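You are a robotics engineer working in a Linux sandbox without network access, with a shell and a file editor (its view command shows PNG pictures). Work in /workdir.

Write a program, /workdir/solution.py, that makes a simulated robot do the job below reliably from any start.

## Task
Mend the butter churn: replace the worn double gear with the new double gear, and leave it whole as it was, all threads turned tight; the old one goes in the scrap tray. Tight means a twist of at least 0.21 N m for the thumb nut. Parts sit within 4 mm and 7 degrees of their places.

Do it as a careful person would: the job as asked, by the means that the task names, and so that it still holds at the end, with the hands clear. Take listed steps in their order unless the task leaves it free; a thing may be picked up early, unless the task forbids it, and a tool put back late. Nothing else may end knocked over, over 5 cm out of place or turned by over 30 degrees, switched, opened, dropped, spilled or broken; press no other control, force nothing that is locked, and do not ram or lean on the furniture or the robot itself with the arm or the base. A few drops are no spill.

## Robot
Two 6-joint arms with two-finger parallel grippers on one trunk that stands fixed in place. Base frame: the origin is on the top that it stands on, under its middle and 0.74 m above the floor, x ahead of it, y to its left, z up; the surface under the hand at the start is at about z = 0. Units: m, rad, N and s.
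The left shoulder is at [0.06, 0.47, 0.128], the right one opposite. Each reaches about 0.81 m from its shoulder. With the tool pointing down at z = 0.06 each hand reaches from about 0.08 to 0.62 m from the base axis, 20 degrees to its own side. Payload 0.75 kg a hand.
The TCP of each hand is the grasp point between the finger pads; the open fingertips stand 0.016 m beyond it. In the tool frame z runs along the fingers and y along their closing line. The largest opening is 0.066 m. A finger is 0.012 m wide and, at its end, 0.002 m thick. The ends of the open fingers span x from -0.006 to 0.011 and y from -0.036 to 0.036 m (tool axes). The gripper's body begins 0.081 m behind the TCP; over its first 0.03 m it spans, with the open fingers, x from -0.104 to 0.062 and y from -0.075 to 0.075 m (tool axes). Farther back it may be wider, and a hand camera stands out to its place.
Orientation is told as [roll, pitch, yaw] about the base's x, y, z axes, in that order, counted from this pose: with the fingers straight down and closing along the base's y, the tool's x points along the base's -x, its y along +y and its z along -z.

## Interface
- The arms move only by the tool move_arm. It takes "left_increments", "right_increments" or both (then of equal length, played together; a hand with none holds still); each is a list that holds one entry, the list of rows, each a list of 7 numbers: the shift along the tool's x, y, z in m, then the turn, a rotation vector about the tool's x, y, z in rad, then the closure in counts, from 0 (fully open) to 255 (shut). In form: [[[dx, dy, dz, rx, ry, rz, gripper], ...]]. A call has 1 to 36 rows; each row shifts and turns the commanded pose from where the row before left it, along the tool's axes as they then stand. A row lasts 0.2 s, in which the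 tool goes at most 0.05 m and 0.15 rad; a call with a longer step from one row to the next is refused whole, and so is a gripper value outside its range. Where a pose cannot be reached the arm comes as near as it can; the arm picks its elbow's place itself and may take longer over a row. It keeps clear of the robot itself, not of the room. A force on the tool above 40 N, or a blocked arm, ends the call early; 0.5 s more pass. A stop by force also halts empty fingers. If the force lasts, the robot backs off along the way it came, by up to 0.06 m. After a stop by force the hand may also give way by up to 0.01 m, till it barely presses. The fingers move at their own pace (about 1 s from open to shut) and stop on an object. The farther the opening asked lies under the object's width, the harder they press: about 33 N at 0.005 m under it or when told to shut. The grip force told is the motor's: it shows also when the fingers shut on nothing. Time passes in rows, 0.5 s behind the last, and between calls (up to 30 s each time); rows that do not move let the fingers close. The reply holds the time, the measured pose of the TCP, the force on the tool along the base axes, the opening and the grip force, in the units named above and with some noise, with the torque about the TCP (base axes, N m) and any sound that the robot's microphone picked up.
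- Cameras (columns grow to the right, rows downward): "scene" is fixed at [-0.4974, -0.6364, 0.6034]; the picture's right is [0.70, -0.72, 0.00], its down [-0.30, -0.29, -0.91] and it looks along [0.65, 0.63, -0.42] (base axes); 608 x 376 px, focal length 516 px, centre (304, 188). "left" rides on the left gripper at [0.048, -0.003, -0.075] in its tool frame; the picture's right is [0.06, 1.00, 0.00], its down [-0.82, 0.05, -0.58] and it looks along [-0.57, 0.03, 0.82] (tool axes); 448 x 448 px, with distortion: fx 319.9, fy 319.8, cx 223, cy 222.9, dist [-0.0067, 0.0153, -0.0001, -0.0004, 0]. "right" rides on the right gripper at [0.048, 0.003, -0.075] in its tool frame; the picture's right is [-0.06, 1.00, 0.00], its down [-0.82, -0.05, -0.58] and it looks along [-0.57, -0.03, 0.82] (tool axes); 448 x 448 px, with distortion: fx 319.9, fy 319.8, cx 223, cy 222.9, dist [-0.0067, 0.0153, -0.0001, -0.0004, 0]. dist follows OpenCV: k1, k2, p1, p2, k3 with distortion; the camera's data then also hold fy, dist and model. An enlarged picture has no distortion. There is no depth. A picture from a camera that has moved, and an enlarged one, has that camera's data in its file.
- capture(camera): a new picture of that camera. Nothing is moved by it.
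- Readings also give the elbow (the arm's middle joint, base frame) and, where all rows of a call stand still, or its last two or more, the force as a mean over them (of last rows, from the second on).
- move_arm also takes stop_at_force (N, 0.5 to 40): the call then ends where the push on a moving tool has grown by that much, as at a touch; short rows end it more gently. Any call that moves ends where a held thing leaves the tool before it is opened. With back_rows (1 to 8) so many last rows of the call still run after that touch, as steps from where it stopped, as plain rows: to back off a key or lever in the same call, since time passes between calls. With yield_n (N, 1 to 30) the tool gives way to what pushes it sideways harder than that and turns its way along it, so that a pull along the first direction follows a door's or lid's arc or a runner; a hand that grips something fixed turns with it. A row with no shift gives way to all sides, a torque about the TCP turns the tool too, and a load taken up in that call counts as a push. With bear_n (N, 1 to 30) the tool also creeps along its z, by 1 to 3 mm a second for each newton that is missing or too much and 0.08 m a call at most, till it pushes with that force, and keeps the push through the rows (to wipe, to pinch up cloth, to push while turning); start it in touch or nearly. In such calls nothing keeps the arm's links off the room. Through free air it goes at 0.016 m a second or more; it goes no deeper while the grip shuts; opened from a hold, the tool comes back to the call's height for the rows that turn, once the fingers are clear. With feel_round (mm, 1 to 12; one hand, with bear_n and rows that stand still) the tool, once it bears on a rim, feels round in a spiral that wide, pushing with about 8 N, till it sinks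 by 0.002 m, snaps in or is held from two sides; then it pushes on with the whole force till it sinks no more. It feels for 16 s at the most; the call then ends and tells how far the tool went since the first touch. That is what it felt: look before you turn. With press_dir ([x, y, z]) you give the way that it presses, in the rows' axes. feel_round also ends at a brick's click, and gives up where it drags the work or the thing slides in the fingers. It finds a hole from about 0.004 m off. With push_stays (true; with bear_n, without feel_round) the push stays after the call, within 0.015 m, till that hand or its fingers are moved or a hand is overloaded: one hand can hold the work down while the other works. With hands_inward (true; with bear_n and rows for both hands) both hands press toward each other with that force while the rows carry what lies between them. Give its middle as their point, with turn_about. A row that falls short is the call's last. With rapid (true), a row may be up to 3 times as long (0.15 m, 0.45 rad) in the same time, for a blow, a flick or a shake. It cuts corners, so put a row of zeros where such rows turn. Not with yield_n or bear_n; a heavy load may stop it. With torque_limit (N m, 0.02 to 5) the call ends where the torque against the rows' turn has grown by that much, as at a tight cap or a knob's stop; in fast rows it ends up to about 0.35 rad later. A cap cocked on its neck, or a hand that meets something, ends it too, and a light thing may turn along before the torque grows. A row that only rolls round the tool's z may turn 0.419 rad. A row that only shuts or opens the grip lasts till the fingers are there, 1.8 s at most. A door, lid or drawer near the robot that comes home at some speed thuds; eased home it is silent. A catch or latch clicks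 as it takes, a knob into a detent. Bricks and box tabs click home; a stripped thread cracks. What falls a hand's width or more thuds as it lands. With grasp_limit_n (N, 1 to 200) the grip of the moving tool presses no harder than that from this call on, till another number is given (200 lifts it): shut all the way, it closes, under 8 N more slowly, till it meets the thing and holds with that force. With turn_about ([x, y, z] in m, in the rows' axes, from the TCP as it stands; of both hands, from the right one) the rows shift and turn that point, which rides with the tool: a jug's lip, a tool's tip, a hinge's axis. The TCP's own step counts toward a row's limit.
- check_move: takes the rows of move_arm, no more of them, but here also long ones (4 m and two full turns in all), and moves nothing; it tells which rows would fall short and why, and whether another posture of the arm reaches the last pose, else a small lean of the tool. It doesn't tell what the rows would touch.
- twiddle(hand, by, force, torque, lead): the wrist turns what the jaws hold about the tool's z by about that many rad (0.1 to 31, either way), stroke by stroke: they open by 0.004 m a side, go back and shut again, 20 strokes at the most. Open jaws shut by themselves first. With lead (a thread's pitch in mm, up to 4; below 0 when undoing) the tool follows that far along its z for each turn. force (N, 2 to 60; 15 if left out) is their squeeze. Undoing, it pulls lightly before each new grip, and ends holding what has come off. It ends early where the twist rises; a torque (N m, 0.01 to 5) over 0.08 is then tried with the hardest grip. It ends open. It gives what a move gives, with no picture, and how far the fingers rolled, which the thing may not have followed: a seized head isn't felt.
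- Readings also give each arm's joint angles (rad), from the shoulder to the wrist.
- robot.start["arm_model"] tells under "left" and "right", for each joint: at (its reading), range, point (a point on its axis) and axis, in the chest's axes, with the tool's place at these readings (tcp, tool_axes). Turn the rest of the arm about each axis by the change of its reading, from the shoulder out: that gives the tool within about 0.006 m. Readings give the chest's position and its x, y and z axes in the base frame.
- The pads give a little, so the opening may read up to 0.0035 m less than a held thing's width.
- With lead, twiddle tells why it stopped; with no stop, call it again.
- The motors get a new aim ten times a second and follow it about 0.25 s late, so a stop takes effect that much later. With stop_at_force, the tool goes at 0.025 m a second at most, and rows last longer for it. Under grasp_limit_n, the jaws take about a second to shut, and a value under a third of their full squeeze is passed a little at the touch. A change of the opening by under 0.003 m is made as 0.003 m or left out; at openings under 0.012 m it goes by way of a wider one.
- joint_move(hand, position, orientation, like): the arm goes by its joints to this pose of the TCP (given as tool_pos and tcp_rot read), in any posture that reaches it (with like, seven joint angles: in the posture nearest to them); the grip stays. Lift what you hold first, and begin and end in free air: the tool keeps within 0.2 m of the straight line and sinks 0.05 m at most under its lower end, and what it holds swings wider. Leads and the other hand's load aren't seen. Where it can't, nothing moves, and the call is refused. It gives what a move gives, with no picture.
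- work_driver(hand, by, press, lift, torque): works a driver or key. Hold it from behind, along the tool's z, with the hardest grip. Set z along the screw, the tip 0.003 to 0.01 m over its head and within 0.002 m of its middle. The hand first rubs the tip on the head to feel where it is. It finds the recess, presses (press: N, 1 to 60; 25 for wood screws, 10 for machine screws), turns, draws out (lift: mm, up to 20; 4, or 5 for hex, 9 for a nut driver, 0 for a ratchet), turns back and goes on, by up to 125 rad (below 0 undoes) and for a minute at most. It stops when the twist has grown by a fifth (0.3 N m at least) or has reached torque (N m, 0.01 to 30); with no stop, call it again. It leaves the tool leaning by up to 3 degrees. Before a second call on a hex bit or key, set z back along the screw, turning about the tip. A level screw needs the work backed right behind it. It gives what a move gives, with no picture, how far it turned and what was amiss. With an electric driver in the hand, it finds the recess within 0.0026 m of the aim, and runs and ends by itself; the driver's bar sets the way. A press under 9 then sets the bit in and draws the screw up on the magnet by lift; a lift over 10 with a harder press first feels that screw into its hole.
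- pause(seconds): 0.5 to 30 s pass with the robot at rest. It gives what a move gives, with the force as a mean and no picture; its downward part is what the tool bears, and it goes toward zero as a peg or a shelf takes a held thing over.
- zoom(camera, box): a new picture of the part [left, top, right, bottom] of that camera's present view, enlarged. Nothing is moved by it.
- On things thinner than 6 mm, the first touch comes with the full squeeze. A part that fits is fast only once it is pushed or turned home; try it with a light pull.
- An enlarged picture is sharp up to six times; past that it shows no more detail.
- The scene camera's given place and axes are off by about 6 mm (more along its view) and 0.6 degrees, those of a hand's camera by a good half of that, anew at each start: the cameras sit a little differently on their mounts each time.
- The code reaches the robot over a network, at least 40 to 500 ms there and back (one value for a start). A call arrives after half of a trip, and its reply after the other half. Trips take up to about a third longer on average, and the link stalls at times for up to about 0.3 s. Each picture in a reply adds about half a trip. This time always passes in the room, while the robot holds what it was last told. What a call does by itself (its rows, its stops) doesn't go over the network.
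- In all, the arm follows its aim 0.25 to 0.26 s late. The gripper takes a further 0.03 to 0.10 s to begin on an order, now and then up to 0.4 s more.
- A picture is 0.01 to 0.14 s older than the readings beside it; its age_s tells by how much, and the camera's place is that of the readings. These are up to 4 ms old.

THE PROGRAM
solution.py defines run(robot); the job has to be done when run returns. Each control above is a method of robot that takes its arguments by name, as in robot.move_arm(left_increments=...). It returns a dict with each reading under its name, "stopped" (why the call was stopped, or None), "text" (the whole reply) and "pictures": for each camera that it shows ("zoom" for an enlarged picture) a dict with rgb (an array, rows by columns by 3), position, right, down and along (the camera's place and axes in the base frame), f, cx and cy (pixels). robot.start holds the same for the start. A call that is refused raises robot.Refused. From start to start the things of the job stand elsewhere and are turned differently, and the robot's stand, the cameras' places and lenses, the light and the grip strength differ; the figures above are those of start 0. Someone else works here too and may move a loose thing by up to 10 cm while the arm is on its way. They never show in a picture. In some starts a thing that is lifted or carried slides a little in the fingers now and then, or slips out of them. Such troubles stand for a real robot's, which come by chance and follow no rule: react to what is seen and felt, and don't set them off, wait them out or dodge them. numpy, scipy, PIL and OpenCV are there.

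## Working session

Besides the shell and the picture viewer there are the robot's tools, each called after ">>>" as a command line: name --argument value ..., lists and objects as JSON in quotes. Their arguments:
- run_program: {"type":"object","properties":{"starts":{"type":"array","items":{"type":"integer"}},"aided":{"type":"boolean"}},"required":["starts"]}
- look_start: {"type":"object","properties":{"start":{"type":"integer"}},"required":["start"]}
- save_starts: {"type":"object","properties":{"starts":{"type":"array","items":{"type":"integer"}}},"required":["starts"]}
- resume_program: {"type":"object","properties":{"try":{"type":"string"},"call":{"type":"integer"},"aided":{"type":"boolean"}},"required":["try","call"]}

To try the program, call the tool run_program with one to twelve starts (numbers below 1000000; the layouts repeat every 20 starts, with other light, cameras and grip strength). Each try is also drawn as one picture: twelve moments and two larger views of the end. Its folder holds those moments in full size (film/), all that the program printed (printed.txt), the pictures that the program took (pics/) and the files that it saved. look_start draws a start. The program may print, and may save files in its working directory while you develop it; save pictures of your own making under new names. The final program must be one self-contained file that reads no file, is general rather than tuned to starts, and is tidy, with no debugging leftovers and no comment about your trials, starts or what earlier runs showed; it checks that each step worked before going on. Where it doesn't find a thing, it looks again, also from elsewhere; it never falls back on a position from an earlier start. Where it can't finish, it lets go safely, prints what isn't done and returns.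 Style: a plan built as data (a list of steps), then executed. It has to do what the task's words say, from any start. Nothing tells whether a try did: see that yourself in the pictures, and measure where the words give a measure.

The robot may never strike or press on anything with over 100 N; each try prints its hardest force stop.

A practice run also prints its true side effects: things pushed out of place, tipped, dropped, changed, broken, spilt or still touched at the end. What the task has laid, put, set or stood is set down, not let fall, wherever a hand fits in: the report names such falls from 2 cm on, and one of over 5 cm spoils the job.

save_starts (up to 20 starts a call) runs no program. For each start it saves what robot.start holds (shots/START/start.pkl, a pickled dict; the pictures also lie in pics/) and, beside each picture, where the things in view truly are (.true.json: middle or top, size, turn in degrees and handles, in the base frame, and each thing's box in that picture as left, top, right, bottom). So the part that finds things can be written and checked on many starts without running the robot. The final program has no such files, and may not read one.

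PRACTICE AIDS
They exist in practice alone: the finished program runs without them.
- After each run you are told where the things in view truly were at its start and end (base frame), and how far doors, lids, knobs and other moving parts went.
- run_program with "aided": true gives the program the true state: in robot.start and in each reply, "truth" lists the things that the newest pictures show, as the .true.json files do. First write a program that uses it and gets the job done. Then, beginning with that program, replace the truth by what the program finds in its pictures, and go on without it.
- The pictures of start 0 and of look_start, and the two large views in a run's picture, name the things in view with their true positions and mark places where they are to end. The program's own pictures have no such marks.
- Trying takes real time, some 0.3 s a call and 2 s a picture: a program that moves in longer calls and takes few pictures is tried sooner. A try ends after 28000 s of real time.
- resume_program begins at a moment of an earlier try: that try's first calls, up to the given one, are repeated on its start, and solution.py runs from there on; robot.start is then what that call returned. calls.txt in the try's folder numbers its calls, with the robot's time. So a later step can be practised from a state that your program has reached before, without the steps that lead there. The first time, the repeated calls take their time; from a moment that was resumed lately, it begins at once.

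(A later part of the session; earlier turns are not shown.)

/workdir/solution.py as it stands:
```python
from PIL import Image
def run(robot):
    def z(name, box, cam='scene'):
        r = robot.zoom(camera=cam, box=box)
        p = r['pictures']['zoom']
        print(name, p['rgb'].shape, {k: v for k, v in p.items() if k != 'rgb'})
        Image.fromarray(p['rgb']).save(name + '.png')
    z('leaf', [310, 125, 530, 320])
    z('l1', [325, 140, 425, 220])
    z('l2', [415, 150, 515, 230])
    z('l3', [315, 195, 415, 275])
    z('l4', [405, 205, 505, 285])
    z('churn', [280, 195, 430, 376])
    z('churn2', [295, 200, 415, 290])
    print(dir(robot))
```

>>> run_program --starts '[17]' --aided true

```text
start 17: the program ran to its end; ended at 2 s after 7 calls; force stops 0; side effects: none; picture: runs/003_start17/film.png
truly, at the start (base frame, m): churn frame middle [0.112, -0.23, 0.096], turned -71.0 degrees; churn jar middle [0.112, -0.23, 0.078], turned -71.0 degrees; churn paddle middle [0.112, -0.23, 0.094], turned -71.0 degrees; gear plate middle [0.112, -0.23, 0.148], turned -71.0 degrees; new double gear middle [0.142, 0.153, 0.011], turned -140.0 degrees; crank gear middle [0.112, -0.23, 0.183], turned -71.0 degrees; gear bridge middle [0.112, -0.23, 0.16], turned -71.0 degrees; churn crank middle [0.116, -0.229, 0.208], turned -71.0 degrees; crank cap middle [0.112, -0.23, 0.211], turned -71.0 degrees; thumb nut middle [0.088, -0.162, 0.186], turned -71.0 degrees; thumb nut middle [0.136, -0.298, 0.186], turned -71.0 degrees; worn double gear middle [0.081, -0.241, 0.153], turned -71.0 degrees; churn scrap top [0.194, -0.016, 0.004], turned 149.0 degrees; window gable middle [0.32, 0.575, 0.073], turned 90.0 degrees; door gable middle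 [0.38, 0.575, 0.073], turned 90.0 degrees; leaflet middle [0.436, -0.205, 0.133], turned -99.0 degrees
truly, at the end (base frame, m): churn frame middle [0.112, -0.23, 0.096], turned -71.0 degrees; churn jar middle [0.112, -0.23, 0.078], turned -71.0 degrees; churn paddle middle [0.112, -0.23, 0.094], turned -71.0 degrees; gear plate middle [0.112, -0.23, 0.148], turned -71.0 degrees; small gear middle [0.112, -0.23, 0.148], turned -71.0 degrees; new double gear middle [0.142, 0.153, 0.011], turned -140.0 degrees; crank gear middle [0.112, -0.23, 0.183], turned -71.0 degrees; gear bridge middle [0.112, -0.23, 0.16], turned -71.0 degrees; crank collar middle [0.112, -0.23, 0.183], turned -71.0 degrees; churn crank middle [0.116, -0.229, 0.208], turned -71.0 degrees; crank cap middle [0.112, -0.23, 0.211], turned -71.0 degrees; thumb nut middle [0.088, -0.162, 0.186], turned -71.0 degrees; thumb nut middle [0.136, -0.298, 0.186], turned -71.0 degrees; worn double gear middle [0.081, -0.241, 0.153], turned -71.0 degrees; churn scrap top [0.194, -0.016, 0.004], turned 149.0 degrees; window gable middle [0.32, 0.575, 0.073], turned 90.0 degrees
leaf (376, 608, 3) {'position': array([-0.5798, -0.5054,  0.5126]), 'right': array([ 0.4598, -0.888 ,  0.    ]), 'down': array([-0.2694, -0.1395, -0.9529]), 'along': array([ 0.8462,  0.4381, -0.3033]), 'f': 996.0, 'cx': 80.3, 'cy': 121.5, 'age_s': 0.118}
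l1 (376, 608, 3) {'position': array([-0.5798, -0.5054,  0.5126]), 'right': array([ 0.4598, -0.888 ,  0.    ]), 'down': array([-0.2694, -0.1395, -0.9529]), 'along': array([ 0.8462,  0.4381, -0.3033]), 'f': 2427.7, 'cx': -29.7, 'cy': 225.6, 'age_s': 0.112}
l2 (376, 608, 3) {'position': array([-0.5798, -0.5054,  0.5126]), 'right': array([ 0.4598, -0.888 ,  0.    ]), 'down': array([-0.2694, -0.1395, -0.9529]), 'along': array([ 0.8462,  0.4381, -0.3033]), 'f': 2427.7, 'cx': -452.7, 'cy': 178.6, 'age_s': 0.129}
l3 (376, 608, 3) {'position': array([-0.5798, -0.5054,  0.5126]), 'right': array([ 0.4598, -0.888 ,  0.    ]), 'down': array([-0.2694, -0.1395, -0.9529]), 'along': array([ 0.8462,  0.4381, -0.3033]), 'f': 2427.7, 'cx': 17.3, 'cy': -32.9, 'age_s': 0.113}
l4 (376, 608, 3) {'position': array([-0.5798, -0.5054,  0.5126]), 'right': array([ 0.4598, -0.888 ,  0.    ]), 'down': array([-0.2694, -0.1395, -0.9529]), 'along': array([ 0.8462,  0.4381, -0.3033]), 'f': 2427.7, 'cx': -405.7, 'cy': -79.9, 'age_s': 0.13}
churn (376, 608, 3) {'position': array([-0.5798, -0.5054,  0.5126]), 'right': array([ 0.4598, -0.888 ,  0.    ]), 'down': array([-0.2694, -0.1395, -0.9529]), 'along': array([ 0.8462,  0.4381, -0.3033]), 'f': 1073.0, 'cx': 198.1, 'cy': -14.5, 'age_s': 0.114}
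churn2 (376, 608, 3) {'position': array([-0.5798, -0.5054,  0.5126]), 'right': array([ 0.4598, -0.888 ,  0.    ]), 'down': array([-0.2694, -0.1395, -0.9529]), 'along': array([ 0.8462,  0.4381, -0.3033]), 'f': 2157.9, 'cx': 90.9, 'cy': -50.1, 'age_s': 0.118}
['Refused', '__class__', '__delattr__', '__dict__', '__dir__', '__doc__', '__eq__', '__firstlineno__', '__format__', '__ge__', '__getattr__', '__getattribute__', '__getstate__', '__gt__', '__hash__', '__init__', '__init_subclass__', '__le__', '__lt__', '__module__', '__ne__', '__new__', '__reduce__', '__reduce_ex__', '__repr__', '__setattr__', '__sizeof__', '__static_attributes__', '__str__', '__subclasshook__', '__weakref__', '_answer', '_n', 'start']
```

```bash
cd /workdir; ls -R runs/003_start17; cd runs/003_start17; cat calls.txt; python3 -c "
from PIL import Image
ims=[Image.open(n+'.png') for n in ['l1','l2','l3','l4','churn','churn2']]
W,H=ims[0].size
o=Image.new('RGB',(W*2,H*3))
for k,im in enumerate(ims): o.paste(im,((k%2)*W,(k//2)*H))
o.save('/workdir/pics/a.png')
"
```

```text
runs/003_start17:
calls.txt
churn.png
churn2.png
film
film.png
l1.png
l2.png
l3.png
l4.png
leaf.png
pics
printed.txt
solution.py

runs/003_start17/film:
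00_0s.png
01_0s.png
02_0s.png
03_0s.png
04_0s.png
05_0s.png
06_2s.png
07_2s.png
08_2s.png
09_2s.png
10_2s.png
11_2s.png

runs/003_start17/pics:
000_left.json
000_left.png
000_right.json
000_right.png
000_scene.json
000_scene.png
001_zoom.json
001_zoom.png
002_zoom.json
002_zoom.png
003_zoom.json
003_zoom.png
004_zoom.json
004_zoom.png
005_zoom.json
005_zoom.png
006_zoom.json
006_zoom.png
007_zoom.json
007_zoom.png
1 0.1 s zoom
2 0.3 s zoom
3 0.6 s zoom
4 0.8 s zoom
5 1.1 s zoom
6 1.3 s zoom
7 1.6 s zoom
```

View /workdir/pics/a.png

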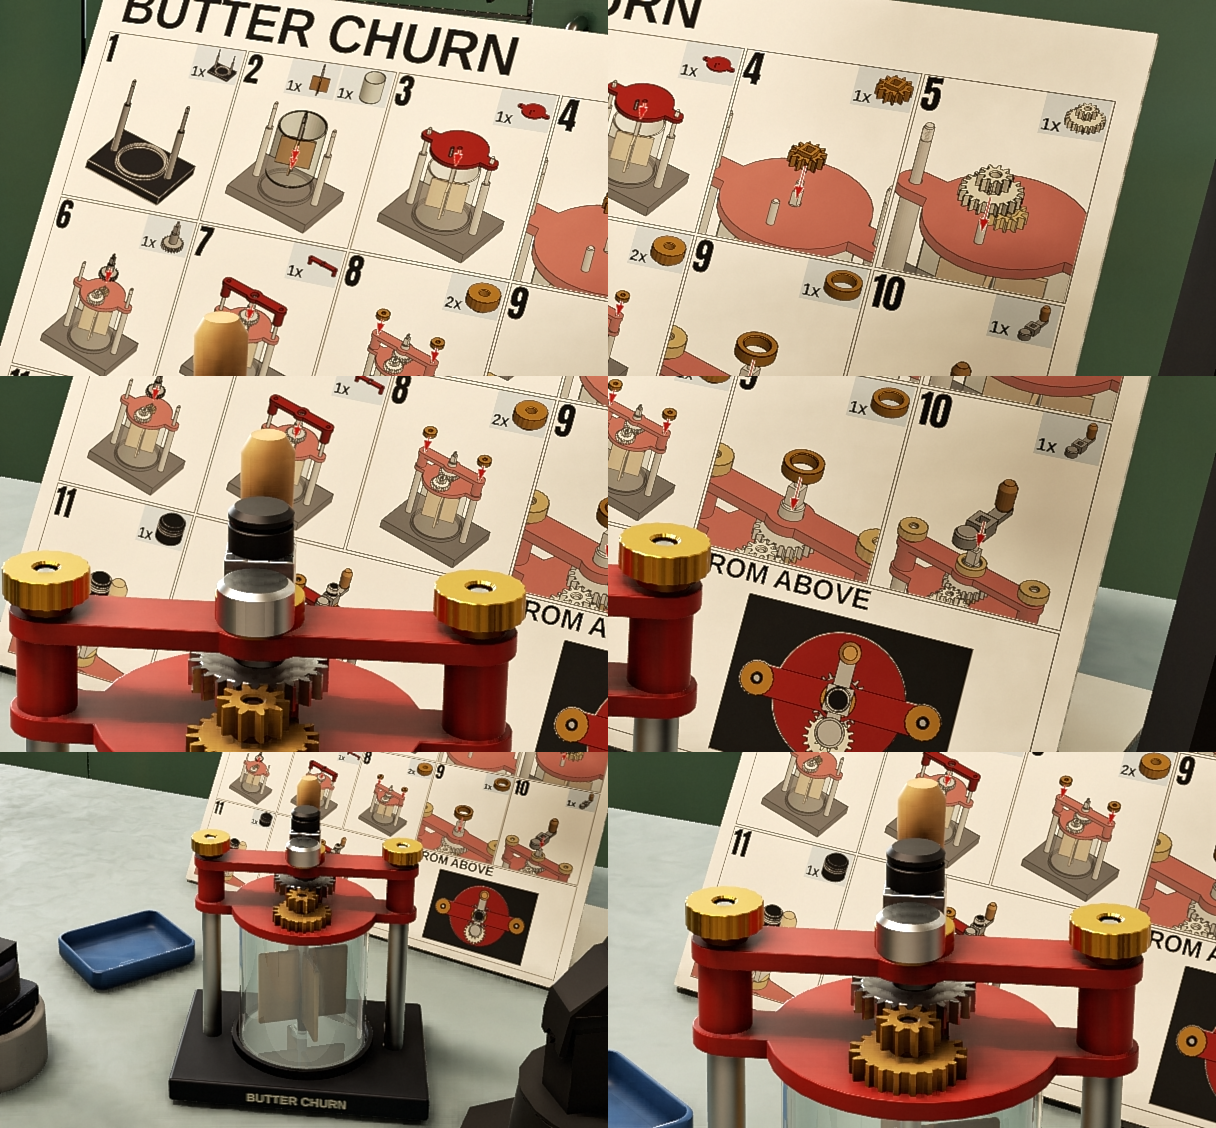

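```bash
mkdir -p /workdir/dev; cd /workdir/dev; cat > lib0.py <<'EOF'
import numpy as np, pickle, time
from scipy.spatial.transform import Rotation as Rot
from PIL import Image
np.set_printoptions(precision=4, suppress=True, linewidth=170)
R0 = np.diag([-1., 1., -1.])
def rpy2R(rpy): return Rot.from_euler('xyz', rpy).as_matrix() @ R0
def R2rpy(R): return Rot.from_matrix(R @ R0).as_euler('xyz')
def down(yaw, pitch=0., roll=0.): return rpy2R([roll, pitch, yaw])
LOG = []
def log(tag, r):
    d = {k: v for k, v in r.items()}
    LOG.append((tag, d))
def dump(): pickle.dump(LOG, open('log.pkl', 'wb'))
class Arm:
    def __init__(s, robot, side):
        s.robot, s.side = robot, side
        s.r = robot.start
        s.cp, s.cR = s.pos.copy(), s.R.copy()
        s.g = 0
    @property
    def pos(s): return np.array(s.r[s.side + '_tool_pos'])
    @property
    def R(s): return rpy2R(s.r[s.side + '_tcp_rot'])
    @property
    def F(s): return np.array(s.r[s.side + '_contact_force'])
    @property
    def w(s): return s.r[s.side + '_gripper_width']
    def rows(s, p, R, step=0.03, turn=0.12, g=None, n=None):
        rv = Rot.from_matrix(s.cR.T @ R).as_rotvec()
        n = n or max(1, int(np.ceil(max(np.linalg.norm(p - s.cp) / step, np.linalg.norm(rv) / turn))))
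        out = []
        Rk = s.cR.copy(); dR = Rot.from_rotvec(rv / n).as_matrix()
        for k in range(n):
            out.append([*map(float, Rk.T @ (p - s.cp) / n), *map(float, rv / n), s.g if g is None else g])
            Rk = Rk @ dR
        return out
    def send(s, rows, tag='', **kw):
        s.r = s.robot.move_arm(**{s.side + '_increments': [rows]}, **kw)
        log(tag, s.r)
        return s.r
    def go(s, p, R=None, tag='', g=None, step=0.03, turn=0.12, hold=0, **kw):
        p = np.array(p, float); R = s.cR if R is None else R
        if g is not None: s.g = g
        rows = s.rows(p, R, step, turn) + [[0,0,0,0,0,0,s.g]] * hold
        for i in range(0, len(rows), 36):
            s.send(rows[i:i + 36], tag, **kw)
        s.cp, s.cR = p, R
        s.show(tag)
        return s.r
    def show(s, tag=''):
        print(tag, 't', s.r['clock'], 'pos', s.pos, 'err mm', np.round((s.pos - s.cp) * 1e3, 1), 'rot deg', np.round(np.degrees(Rot.from_matrix(s.R @ s.cR.T).as_rotvec()), 1), 'F', s.F, 'w', s.w, 'gf', s.r[s.side + '_grip_force'], 'stop', s.r['stopped'])
def truth(r, name):
    t = r['truth']
    if isinstance(t, dict): t = t['things']
    return [x for x in t if x['name'] == name]
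EOF
cat > e1.py <<'EOF'
def run(robot):
    print(robot.start['truth'])
    A = Arm(robot, 'right')
    c = np.array([0.112, -0.23, 0.0])
    r = A.go(A.cp, tag='zero'); print(r['text']); print(r.keys(), r['pictures'].keys())
    A.go(A.cp, tag='zero'); A.go(A.cp, tag='zero')
    for k, yaw in enumerate([19, 64, 109, 154, 199]):
        R = down(np.radians(yaw))
        f = np.array([np.cos(np.radians(yaw)), np.sin(np.radians(yaw)), 0])
        p = c - 0.055 * f + [0, 0, 0.28]
        A.go(p, R, tag='view%d' % yaw)
        print(A.r['right_joint angles'])
        A.go(p, R, tag='again')
        r = robot.zoom(camera='right', box=[124, 100, 324, 300]); log('z', r)
    print(r['text'])
    dump()
EOF
cat lib0.py e1.py > ../solution.py
```

```text
(no output)
```

>>> run_program --starts '[17]' --aided true

```text
start 17: the program ran to its end; ended at 17 s after 18 calls; force stops 0; side effects: none; picture: runs/004_start17/film.png
truly, at the start (base frame, m): churn frame middle [0.112, -0.23, 0.096], turned -71.0 degrees; churn jar middle [0.112, -0.23, 0.078], turned -71.0 degrees; churn paddle middle [0.112, -0.23, 0.094], turned -71.0 degrees; gear plate middle [0.112, -0.23, 0.148], turned -71.0 degrees; new double gear middle [0.142, 0.153, 0.011], turned -140.0 degrees; crank gear middle [0.112, -0.23, 0.183], turned -71.0 degrees; gear bridge middle [0.112, -0.23, 0.16], turned -71.0 degrees; churn crank middle [0.116, -0.229, 0.208], turned -71.0 degrees; crank cap middle [0.112, -0.23, 0.211], turned -71.0 degrees; thumb nut middle [0.088, -0.162, 0.186], turned -71.0 degrees; thumb nut middle [0.136, -0.298, 0.186], turned -71.0 degrees; worn double gear middle [0.081, -0.241, 0.153], turned -71.0 degrees; churn scrap top [0.194, -0.016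, 0.004], turned 149.0 degrees; window gable middle [0.32, 0.575, 0.073], turned 90.0 degrees; door gable middle [0.38, 0.575, 0.073], turned 90.0 degrees; leaflet middle [0.436, -0.205, 0.133], turned -99.0 degrees
truly, at the end (base frame, m): churn frame middle [0.112, -0.23, 0.096], turned -71.0 degrees; churn jar middle [0.112, -0.23, 0.078], turned -71.0 degrees; churn paddle middle [0.112, -0.23, 0.094], turned -71.0 degrees; gear plate middle [0.112, -0.23, 0.148], turned -71.0 degrees; new double gear middle [0.142, 0.153, 0.011], turned -140.0 degrees; crank gear middle [0.112, -0.23, 0.183], turned -71.0 degrees; gear bridge middle [0.112, -0.23, 0.16], turned -71.0 degrees; crank collar middle [0.112, -0.23, 0.183], turned -71.0 degrees; churn crank middle [0.116, -0.229, 0.208], turned -71.0 degrees; crank cap middle [0.112, -0.23, 0.211], turned -71.0 degrees; thumb nut middle [0.088, -0.162, 0.186], turned -71.0 degrees; thumb nut middle [0.136, -0.298, 0.186], turned -71.0 degrees; worn double gear middle [0.081, -0.241, 0.153], turned -71.0 degrees; churn scrap top [0.194, -0.016, 0.004], turned 149.0 degrees; window gable middle [0.32, 0.575, 0.073], turned 90.0 degrees; door gable middle [0.38, 0.575, 0.073], turned 90.0 degrees
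-0.0, -0.0001, 0.1279]
chest axes: [[1.0, 0.0, 0.0], [0.0, 1.0, 0.0], [0.0, 0.0, 1.0]]
dict_keys(['stopped', 'text', 'clock', 'left_tool_pos', 'left_tcp_rot', 'left_contact_force', 'left_mean force', 'left_moment', 'left_gripper_width', 'left_grip_force', 'left_joint angles', 'left_elbow', 'right_tool_pos', 'right_tcp_rot', 'right_contact_force', 'right_mean force', 'right_moment', 'right_gripper_width', 'right_grip_force', 'right_joint angles', 'right_elbow', "right joints allow a turn about the tool's z of", 'chest position', 'chest axes', 'truth', 'pictures']) dict_keys([])
zero t 1.6 pos [ 0.2862 -0.3053  0.3358] err mm [ 0.1  0.  -0.1] rot deg [-0.1 -0.   0. ] F [0.7 0.9 0.7] w 0.066 gf 0.0 stop None
zero t 2.4 pos [ 0.2862 -0.3053  0.3358] err mm [ 0.1  0.  -0.1] rot deg [-0.1 -0.   0. ] F [1.  0.6 1.6] w 0.066 gf 0.0 stop None
view19 t 4.6 pos [ 0.0591 -0.2492  0.2821] err mm [-0.9 -1.3  2.1] rot deg [ 0.2 -0.5  0.1] F [ 0.4 -0.3  2. ] w 0.066 gf 0.1 stop None
[1.583, -0.442, 0.0, 1.82, -0.009, 1.761, 1.248]
again t 5.4 pos [ 0.0587 -0.2491  0.2817] err mm [-1.3 -1.2  1.7] rot deg [ 0.1 -0.5  0.1] F [-0.2 -0.6  0.8] w 0.066 gf 0.1 stop None
view64 t 7.5 pos [ 0.0869 -0.2779  0.2806] err mm [-1.   1.5  0.6] rot deg [-0.1 -0.5 -0.4] F [0.7 1.8 1.4] w 0.066 gf 0.0 stop None
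[1.44, -0.527, 0.0, 1.887, -0.009, 1.782, 0.326]
again t 8.3 pos [ 0.0869 -0.278   0.2804] err mm [-1.   1.4  0.4] rot deg [-0.1 -0.5 -0.4] F [0.4 2.1 0.7] w 0.066 gf 0.0 stop None
view109 t 10.5 pos [ 0.1288 -0.2844  0.2787] err mm [-1.1 -2.4 -1.3] rot deg [-0.1 -0.5 -0.1] F [ 0.  -0.3 -0.2] w 0.066 gf 0.1 stop None
[1.223, -0.517, 0.0, 1.885, -0.009, 1.772, -0.681]
again t 11.3 pos [ 0.1291 -0.2844  0.2788] err mm [-0.8 -2.4 -1.2] rot deg [-0.1 -0.5  0. ] F [-0.6 -0.4 -0.5] w 0.066 gf 0.1 stop None
view154 t 13.5 pos [ 0.1593 -0.2569  0.2795] err mm [-2.1 -2.8 -0.5] rot deg [-0.3 -0.3 -0.1] F [ 0.  -1.1 -0.7] w 0.066 gf 0.0 stop None
[1.141, -0.394, 0.0, 1.792, -0.009, 1.745, -1.548]
again t 14.3 pos [ 0.1596 -0.2566  0.2794] err mm [-1.8 -2.5 -0.6] rot deg [-0.4 -0.3 -0.1] F [ 0.  -0.5 -1.9] w 0.066 gf 0.1 stop None
view199 t 16.4 pos [ 0.1641 -0.2145  0.2771] err mm [ 0.1 -2.4 -2.9] rot deg [-0.6 -0.2 -0.4] F [-1.4 -1.7 -0.9] w 0.066 gf 0.1 stop None
[1.189, -0.26, 0.0, 1.684, -0.009, 1.724, -2.279]
again t 17.2 pos [ 0.1644 -0.2139  0.2774] err mm [ 0.4 -1.8 -2.6] rot deg [-0.3 -0.3 -0.1] F [ 0.2 -0.5 -0.1] w 0.066 gf 0.0 stop None
2.24 times; it has an f, cx and cy of its own
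```

```bash
cd /workdir/runs/004_start17; head -c 9000 printed.txt | cut -c1-700 | head -40; ls pics; cat > /workdir/dev/mont.py <<'EOF'
import sys
from PIL import Image, ImageDraw
def mont(files, out, cols=3, size=None, label=True):
    ims=[Image.open(f).convert('RGB') if isinstance(f,str) else f for f in files]
    if size: ims=[im.resize((size, int(size*im.size[1]/im.size[0])), Image.LANCZOS) for im in ims]
    W=max(i.size[0] for i in ims); H=max(i.size[1] for i in ims)
    rows=(len(ims)+cols-1)//cols
    o=Image.new('RGB',(W*cols,H*rows))
    for k,im in enumerate(ims):
        o.paste(im,((k%cols)*W,(k//cols)*H))
        if label and isinstance(files[k],str): ImageDraw.Draw(o).text(((k%cols)*W+3,(k//cols)*H+3),files[k].split('/')[-1],fill=(0,255,0))
    o.save(out)
if __name__=='__main__':
    cols=int(sys.argv[1]); size=int(sys.argv[2])
    mont(sys.argv[3:], '/workdir/pics/a.png', cols, size or None)
EOF
python3 /workdir/dev/mont.py 3 0 pics/*zoom.png
```

```text
[{'name': 'churn frame', 'centre': [0.112, -0.23, 0.096], 'size': [0.194, 0.136, 0.191], 'yaw': -71.0, 'tilt': 0, 'foot_top_z': [0.0, 0.191]}, {'name': 'churn jar', 'centre': [0.112, -0.23, 0.078], 'size': [0.1, 0.1, 0.111], 'yaw': -71.0, 'tilt': 0, 'foot_top_z': [0.022, 0.133]}, {'name': 'churn paddle', 'centre': [0.112, -0.23, 0.094], 'size': [0.069, 0.069, 0.135], 'yaw': -71.0, 'tilt': 0, 'foot_top_z': [0.027, 0.162]}, {'name': 'gear plate', 'centre': [0.112, -0.23, 0.148], 'size': [0.17, 0.112, 0.028], 'yaw': -71.0, 'tilt': 0, 'foot_top_z': [0.134, 0.162]}, {'name': 'new double gear', 'centre': [0.142, 0.153, 0.011], 'size': [0.043, 0.043, 0.022], 'yaw': -140.0, 'tilt': 0, 'foot_top_z': 
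zero t 0.8 pos [ 0.2862 -0.3053  0.3358] err mm [ 0.1  0.  -0.1] rot deg [0. 0. 0.] F [0.7 1.2 1. ] w 0.066 gf 0.0 stop None
clock: 0.8
left_tool_pos: [0.3007, 0.4701, 0.3315]
left_tcp_rot: [-0.003, 0.01, -0.002]
left_contact_force: [-0.2, 0.5, 1.3]
left_mean force: [-0.1, 0.0, -0.34]
left_moment: [0.03, 0.0, 0.01]
left_gripper_width: 0.066
left_grip_force: 0.1
left_joint angles: [-0.003, -0.326, 0.0, 1.557, 0.003, 1.922, -0.003]
left_elbow: [0.0201, 0.4701, 0.4311]
right_tool_pos: [0.2862, -0.3053, 0.3358]
right_tcp_rot: [-0.009, 0.009, 0.0]
right_contact_force: [0.7, 1.2, 1.0]
right_mean force: [0.59, 0.46, 0.4]
right_moment: [0.03, 0.05, 0.01]
right_gripper_width: 0.066
right_grip_force: 0.0
right_joint angles: [0.63, -0.195, 0.0, 1.421, -0.002, 1.93, 0.628]
right_elbow: [0.06, -0.47, 0.434]
right joints allow a turn about the tool's z of: [2.269, -3.665]
chest position: [-0.0, -0.0001, 0.1279]
chest axes: [[1.0, 0.0, 0.0], [0.0, 1.0, 0.0], [0.0, 0.0, 1.0]]
dict_keys(['stopped', 'text', 'clock', 'left_tool_pos', 'left_tcp_rot', 'left_contact_force', 'left_mean force', 'left_moment', 'left_gripper_width', 'left_grip_force', 'left_joint angles', 'left_elbow', 'right_tool_pos', 'right_tcp_rot', 'right_contact_force', 'right_mean force', 'right_moment', 'right_gripper_width', 'right_grip_force', 'right_joint angles', 'right_elbow', "right joints allow a turn about the tool's z of", 'chest position', 'chest axes', 'truth', 'pictures']) dict_keys([])
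zero t 1.6 pos [ 0.2862 -0.3053  0.3358] err mm [ 0.1  0.  -0.1] rot deg [-0.1 -0.   0. ] F [0.7 0.9 0.7] w 0.066 gf 0.0 stop None
zero t 2.4 pos [ 0.2862 -0.3053  0.3358] err mm [ 0.1  0.  -0.1] rot deg [-0.1 -0.   0. ] F [1.  0.6 1.6] w 0.066 gf 0.0 stop None
view19 t 4.6 pos [ 0.0591 -0.2492  0.2821] err mm [-0.9 -1.3  2.1] rot deg [ 0.2 -0.5  0.1] F [ 0.4 -0.3  2. ] w 0.066 gf 0.1 stop None
[1.583, -0.442, 0.0, 1.82, -0.009, 1.761, 1.248]
again t 5.4 pos [ 0.0587 -0.2491  0.2817] err mm [-1.3 -1.2  1.7] rot deg [ 0.1 -0.5  0.1] F [-0.2 -0.6  0.8] w 0.066 gf 0.1 stop None
view64 t 7.5 pos [ 0.0869 -0.2779  0.2806] err mm [-1.   1.5  0.6] rot deg [-0.1 -0.5 -0.4] F [0.7 1.8 1.4] w 0.066 gf 0.0 stop None
[1.44, -0.527, 0.0, 1.887, -0.009, 1.782, 0.326]
again t 8.3 pos [ 0.0869 -0.278   0.2804] err mm [-1.   1.4  0.4] rot deg [-0.1 -0.5 -0.4] F [0.4 2.1 0.7] w 0.066 gf 0.0 stop None
view109 t 10.5 pos [ 0.1288 -0.2844  0.2787] err mm [-1.1 -2.4 -1.3] rot deg [-0.1 -0.5 -0.1] F [ 0.  -0.3 -0.2] w 0.066 gf 0.1 stop None
[1.223, -0.517, 0.0, 1.885, -0.009, 1.772, -0.681]
again t 11.3 pos [ 0.1291 -0.2844  0.2788] err mm [-0.8 -2.4 -1.2] rot deg [-0.1 -0.5  0. ] F [-0.6 -0.4 -0.5] w 0.066 gf 0.1 stop None
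view154 t 13.5 pos [ 0.1593 -0.2569  0.2795] err mm [-2.1 -2.8 -0.5] rot deg [-0.3 -0.3 -0.1] F [ 0.  -1.1 -0.7] w 0.066 gf 0.0 stop None
[1.141, -0.394, 0.0, 1.792, -0.009, 1.745, -1.548]
again t 14.3 pos [ 0.1596 -0.2566  0.2794] err mm [-1.8 -2.5 -0.6] rot deg [-0.4 -0.3 -0.1] F [ 0.  -0.5 -1.9] w 0.066 gf 0.1 stop None
view199 t 16.4 pos [ 0.1641 -0.2145  0.2771] err mm [ 0.1 -2.4 -2.9] rot deg [-0.6 -0.2 -0.4] F [-1.4 -1.7 -0.9] w 0.066 gf 0.1 stop None
000_left.json
000_left.png
000_right.json
000_right.png
000_scene.json
000_scene.png
007_zoom.json
007_zoom.png
010_zoom.json
010_zoom.png
014_zoom.json
014_zoom.png
017_zoom.json
017_zoom.png
021_zoom.json
021_zoom.png
```

View /workdir/pics/a.png

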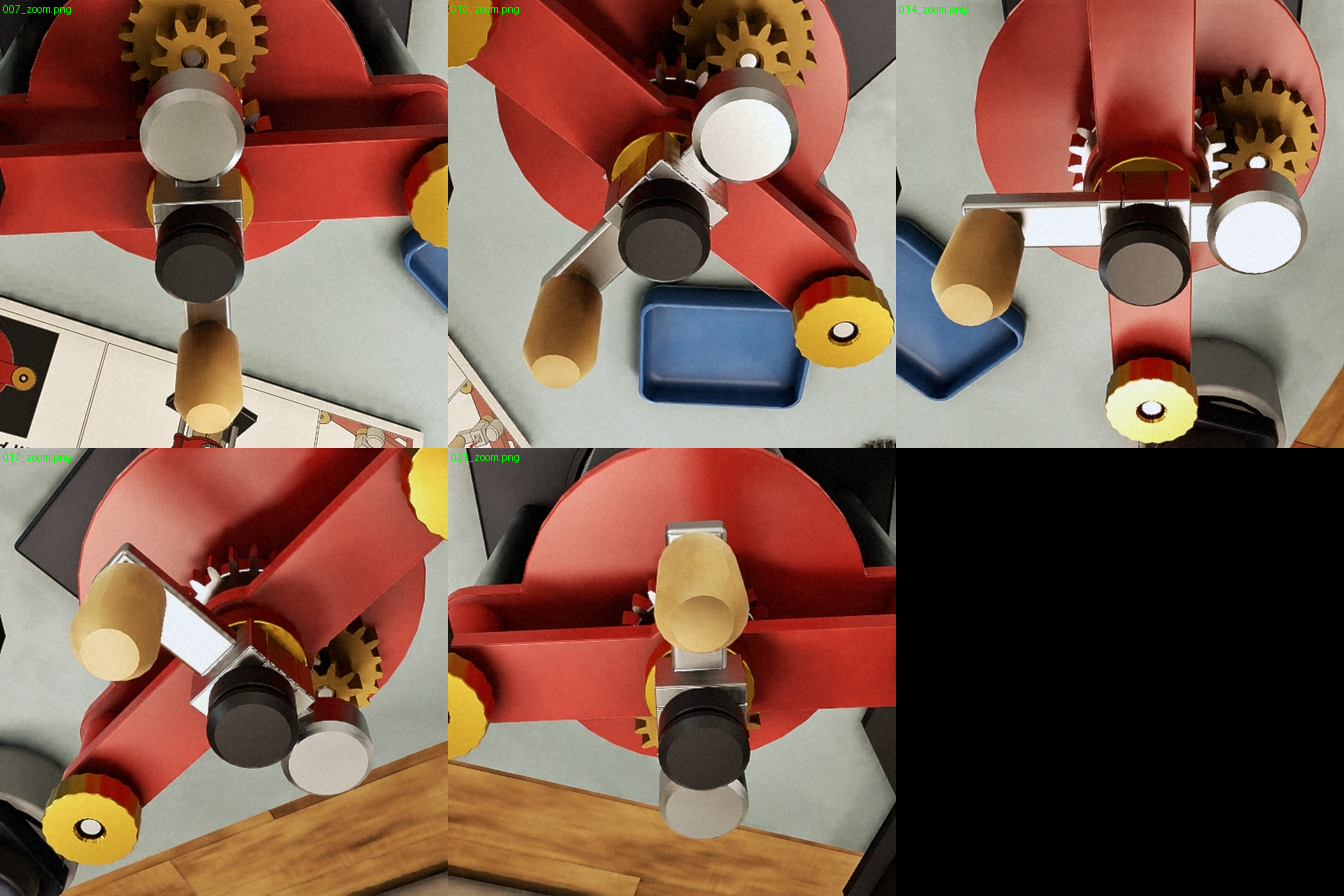

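```bash
cd /workdir/dev; cat > e2.py <<'EOF'
def run(robot):
    A = Arm(robot, 'right')
    c = np.array([0.182, -0.007, 0.0])
    def view(A, yaw, dist, zc, pitch, tag):
        R = down(np.radians(yaw), -np.radians(pitch))
        f = np.array([np.cos(np.radians(yaw)), np.sin(np.radians(yaw)), 0])
        cam = c - dist * f + [0, 0, zc]
        p = cam - R @ np.array([0.048, 0.003, -0.075])
        ck = robot.check_move(**{A.side + '_increments': [A.rows(p, R, 1, 1)]})
        print(ck['text'][:300])
        A.go(p, R, tag=tag)
        r = robot.capture(camera=A.side); log(tag, r)
        r = robot.zoom(camera=A.side, box=[144, 124, 304, 284]); log(tag+'z', r)
    A.go([0.2, -0.25, 0.33], down(np.radians(60)))
    view(A, 90, 0.20, 0.17, 55, 'a')
    view(A, 65, 0.20, 0.17, 55, 'b')
    view(A, 45, 0.20, 0.17, 55, 'c')
    view(A, 65, 0.20, 0.17, 55, 'b')
    view(A, 90, 0.21, 0.19, 55, 'a')
    view(A, 110, 0.22, 0.17, 55, 'a')
    dump()
EOF
cat lib0.py e2.py > ../solution.py
```

```text
(no output)
```

>>> run_program --starts '[8]' --aided true

```text
start 8: the program ran to its end; ended at 13 s after 25 calls; force stops 0; side effects: none; picture: runs/005_start8/film.png
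truly, at the start (base frame, m): churn frame middle [0.182, -0.007, 0.096], turned -48.0 degrees; churn jar middle [0.182, -0.007, 0.078], turned -48.0 degrees; churn paddle middle [0.182, -0.007, 0.094], turned -48.0 degrees; gear plate middle [0.182, -0.007, 0.148], turned -48.0 degrees; new double gear middle [0.36, 0.127, 0.011], turned -111.0 degrees; crank gear middle [0.182, -0.007, 0.183], turned -48.0 degrees; gear bridge middle [0.182, -0.007, 0.16], turned -48.0 degrees; crank collar middle [0.182, -0.007, 0.183], turned -48.0 degrees; churn crank middle [0.185, -0.004, 0.208], turned -48.0 degrees; crank cap middle [0.182, -0.007, 0.211], turned -48.0 degrees; thumb nut middle [0.133, 0.046, 0.186], turned -48.0 degrees; thumb nut middle [0.23, -0.061, 0.186], turned -48.0 degrees; worn double gear middle [0.157, -0.029, 0.153], turned -48.0 degrees; churn scrap top [0.056, 0.25, 0.004], turned -73.0 degrees; leaflet middle [0.478, -0.194, 0.133], turned -82.0 degrees; scrap tray middle [0.056, 0.25, 0.011], turned -73.0 degrees
truly, at the end (base frame, m): churn frame middle [0.182, -0.007, 0.096], turned -48.0 degrees; churn jar middle [0.182, -0.007, 0.078], turned -48.0 degrees; churn paddle middle [0.182, -0.007, 0.094], turned -48.0 degrees; gear plate middle [0.182, -0.007, 0.148], turned -48.0 degrees; small gear middle [0.182, -0.007, 0.148], turned -48.0 degrees; new double gear middle [0.36, 0.127, 0.011], turned -111.0 degrees; crank gear middle [0.182, -0.007, 0.183], turned -48.0 degrees; gear bridge middle [0.182, -0.007, 0.16], turned -48.0 degrees; crank collar middle [0.182, -0.007, 0.183], turned -48.0 degrees; churn crank middle [0.185, -0.004, 0.208], turned -48.0 degrees; crank cap middle [0.182, -0.007, 0.211], turned -48.0 degrees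; thumb nut middle [0.133, 0.046, 0.186], turned -48.0 degrees; thumb nut middle [0.23, -0.061, 0.186], turned -48.0 degrees; worn double gear middle [0.157, -0.029, 0.153], turned -48.0 degrees; churn scrap top [0.056, 0.25, 0.004], turned -73.0 degrees; leaflet middle [0.478, -0.194, 0.133], turned -82.0 degrees
 t 2.4 pos [ 0.201  -0.2469  0.3295] err mm [ 1.   3.1 -0.5] rot deg [ 0.   0.  -0.2] F [ 1.8  2.1 -0.1] w 0.0659 gf 0.2 stop None
every row is in reach
a t 5.0 pos [ 0.1831 -0.1168  0.1712] err mm [-1.9  1.2  4.9] rot deg [ 0.5 -1.1  0.5] F [-0.8  0.3  0.5] w 0.0659 gf 0.0 stop None
right hand would fall short: row 1 (row 1: the arm can't take that pose from this posture; short by 0.024 m and 0.209 rad; another posture of the arm reaches the last pose)
b t 6.7 pos [ 0.1604 -0.1119  0.1651] err mm [22.6 -3.  -1.2] rot deg [-0.1  0.3 11.9] F [0.7 2.3 0.4] w 0.0659 gf 0.0 stop None
right hand would fall short: row 1 (row 1: the arm can't take that pose from this posture; short by 0.037 m and 0.332 rad; another posture of the arm reaches the last pose)
c t 7.9 pos [ 0.1592 -0.1114  0.1653] err mm [ 53.6 -23.8  -1. ] rot deg [-0.1  0.3 30.4] F [1.2 2.7 0.4] w 0.0659 gf 0.0 stop None
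right hand would fall short: row 1 (row 1: the arm can't take that pose from this posture; short by 0.037 m and 0.332 rad; another posture of the arm reaches the last pose)
b t 9.0 pos [ 0.1585 -0.1117  0.1649] err mm [20.7 -2.8 -1.4] rot deg [-0.4 -0.4 11.7] F [0.  2.3 0. ] w 0.0659 gf 0.1 stop None
every row is in reach
a t 10.9 pos [ 0.208  -0.1229  0.1865] err mm [23.   5.1  0.2] rot deg [ 0.4 -0.1 11.4] F [-1.9 -1.3 -0.6] w 0.0659 gf 0.1 stop None
every row is in reach
a t 12.4 pos [ 0.2508 -0.1152  0.1676] err mm [21.2 13.9  1.3] rot deg [ 0.3  0.  11.4] F [-1.4 -2.   0.1] w 0.0659 gf 0.0 stop None
```

```bash
cd /workdir/runs/005_start8; ls pics/*.png; python3 /workdir/dev/mont.py 3 0 $(ls pics/*zoom.png | sed -n '1p;2p;5p') $(ls pics/0*right.png | sed -n '2p;3p;7p')
```

```text
pics/000_left.png
pics/000_right.png
pics/000_scene.png
pics/005_right.png
pics/006_zoom.png
pics/009_right.png
pics/010_zoom.png
pics/013_right.png
pics/014_zoom.png
pics/017_right.png
pics/018_zoom.png
pics/022_right.png
pics/023_zoom.png
pics/026_right.png
pics/027_zoom.png
```

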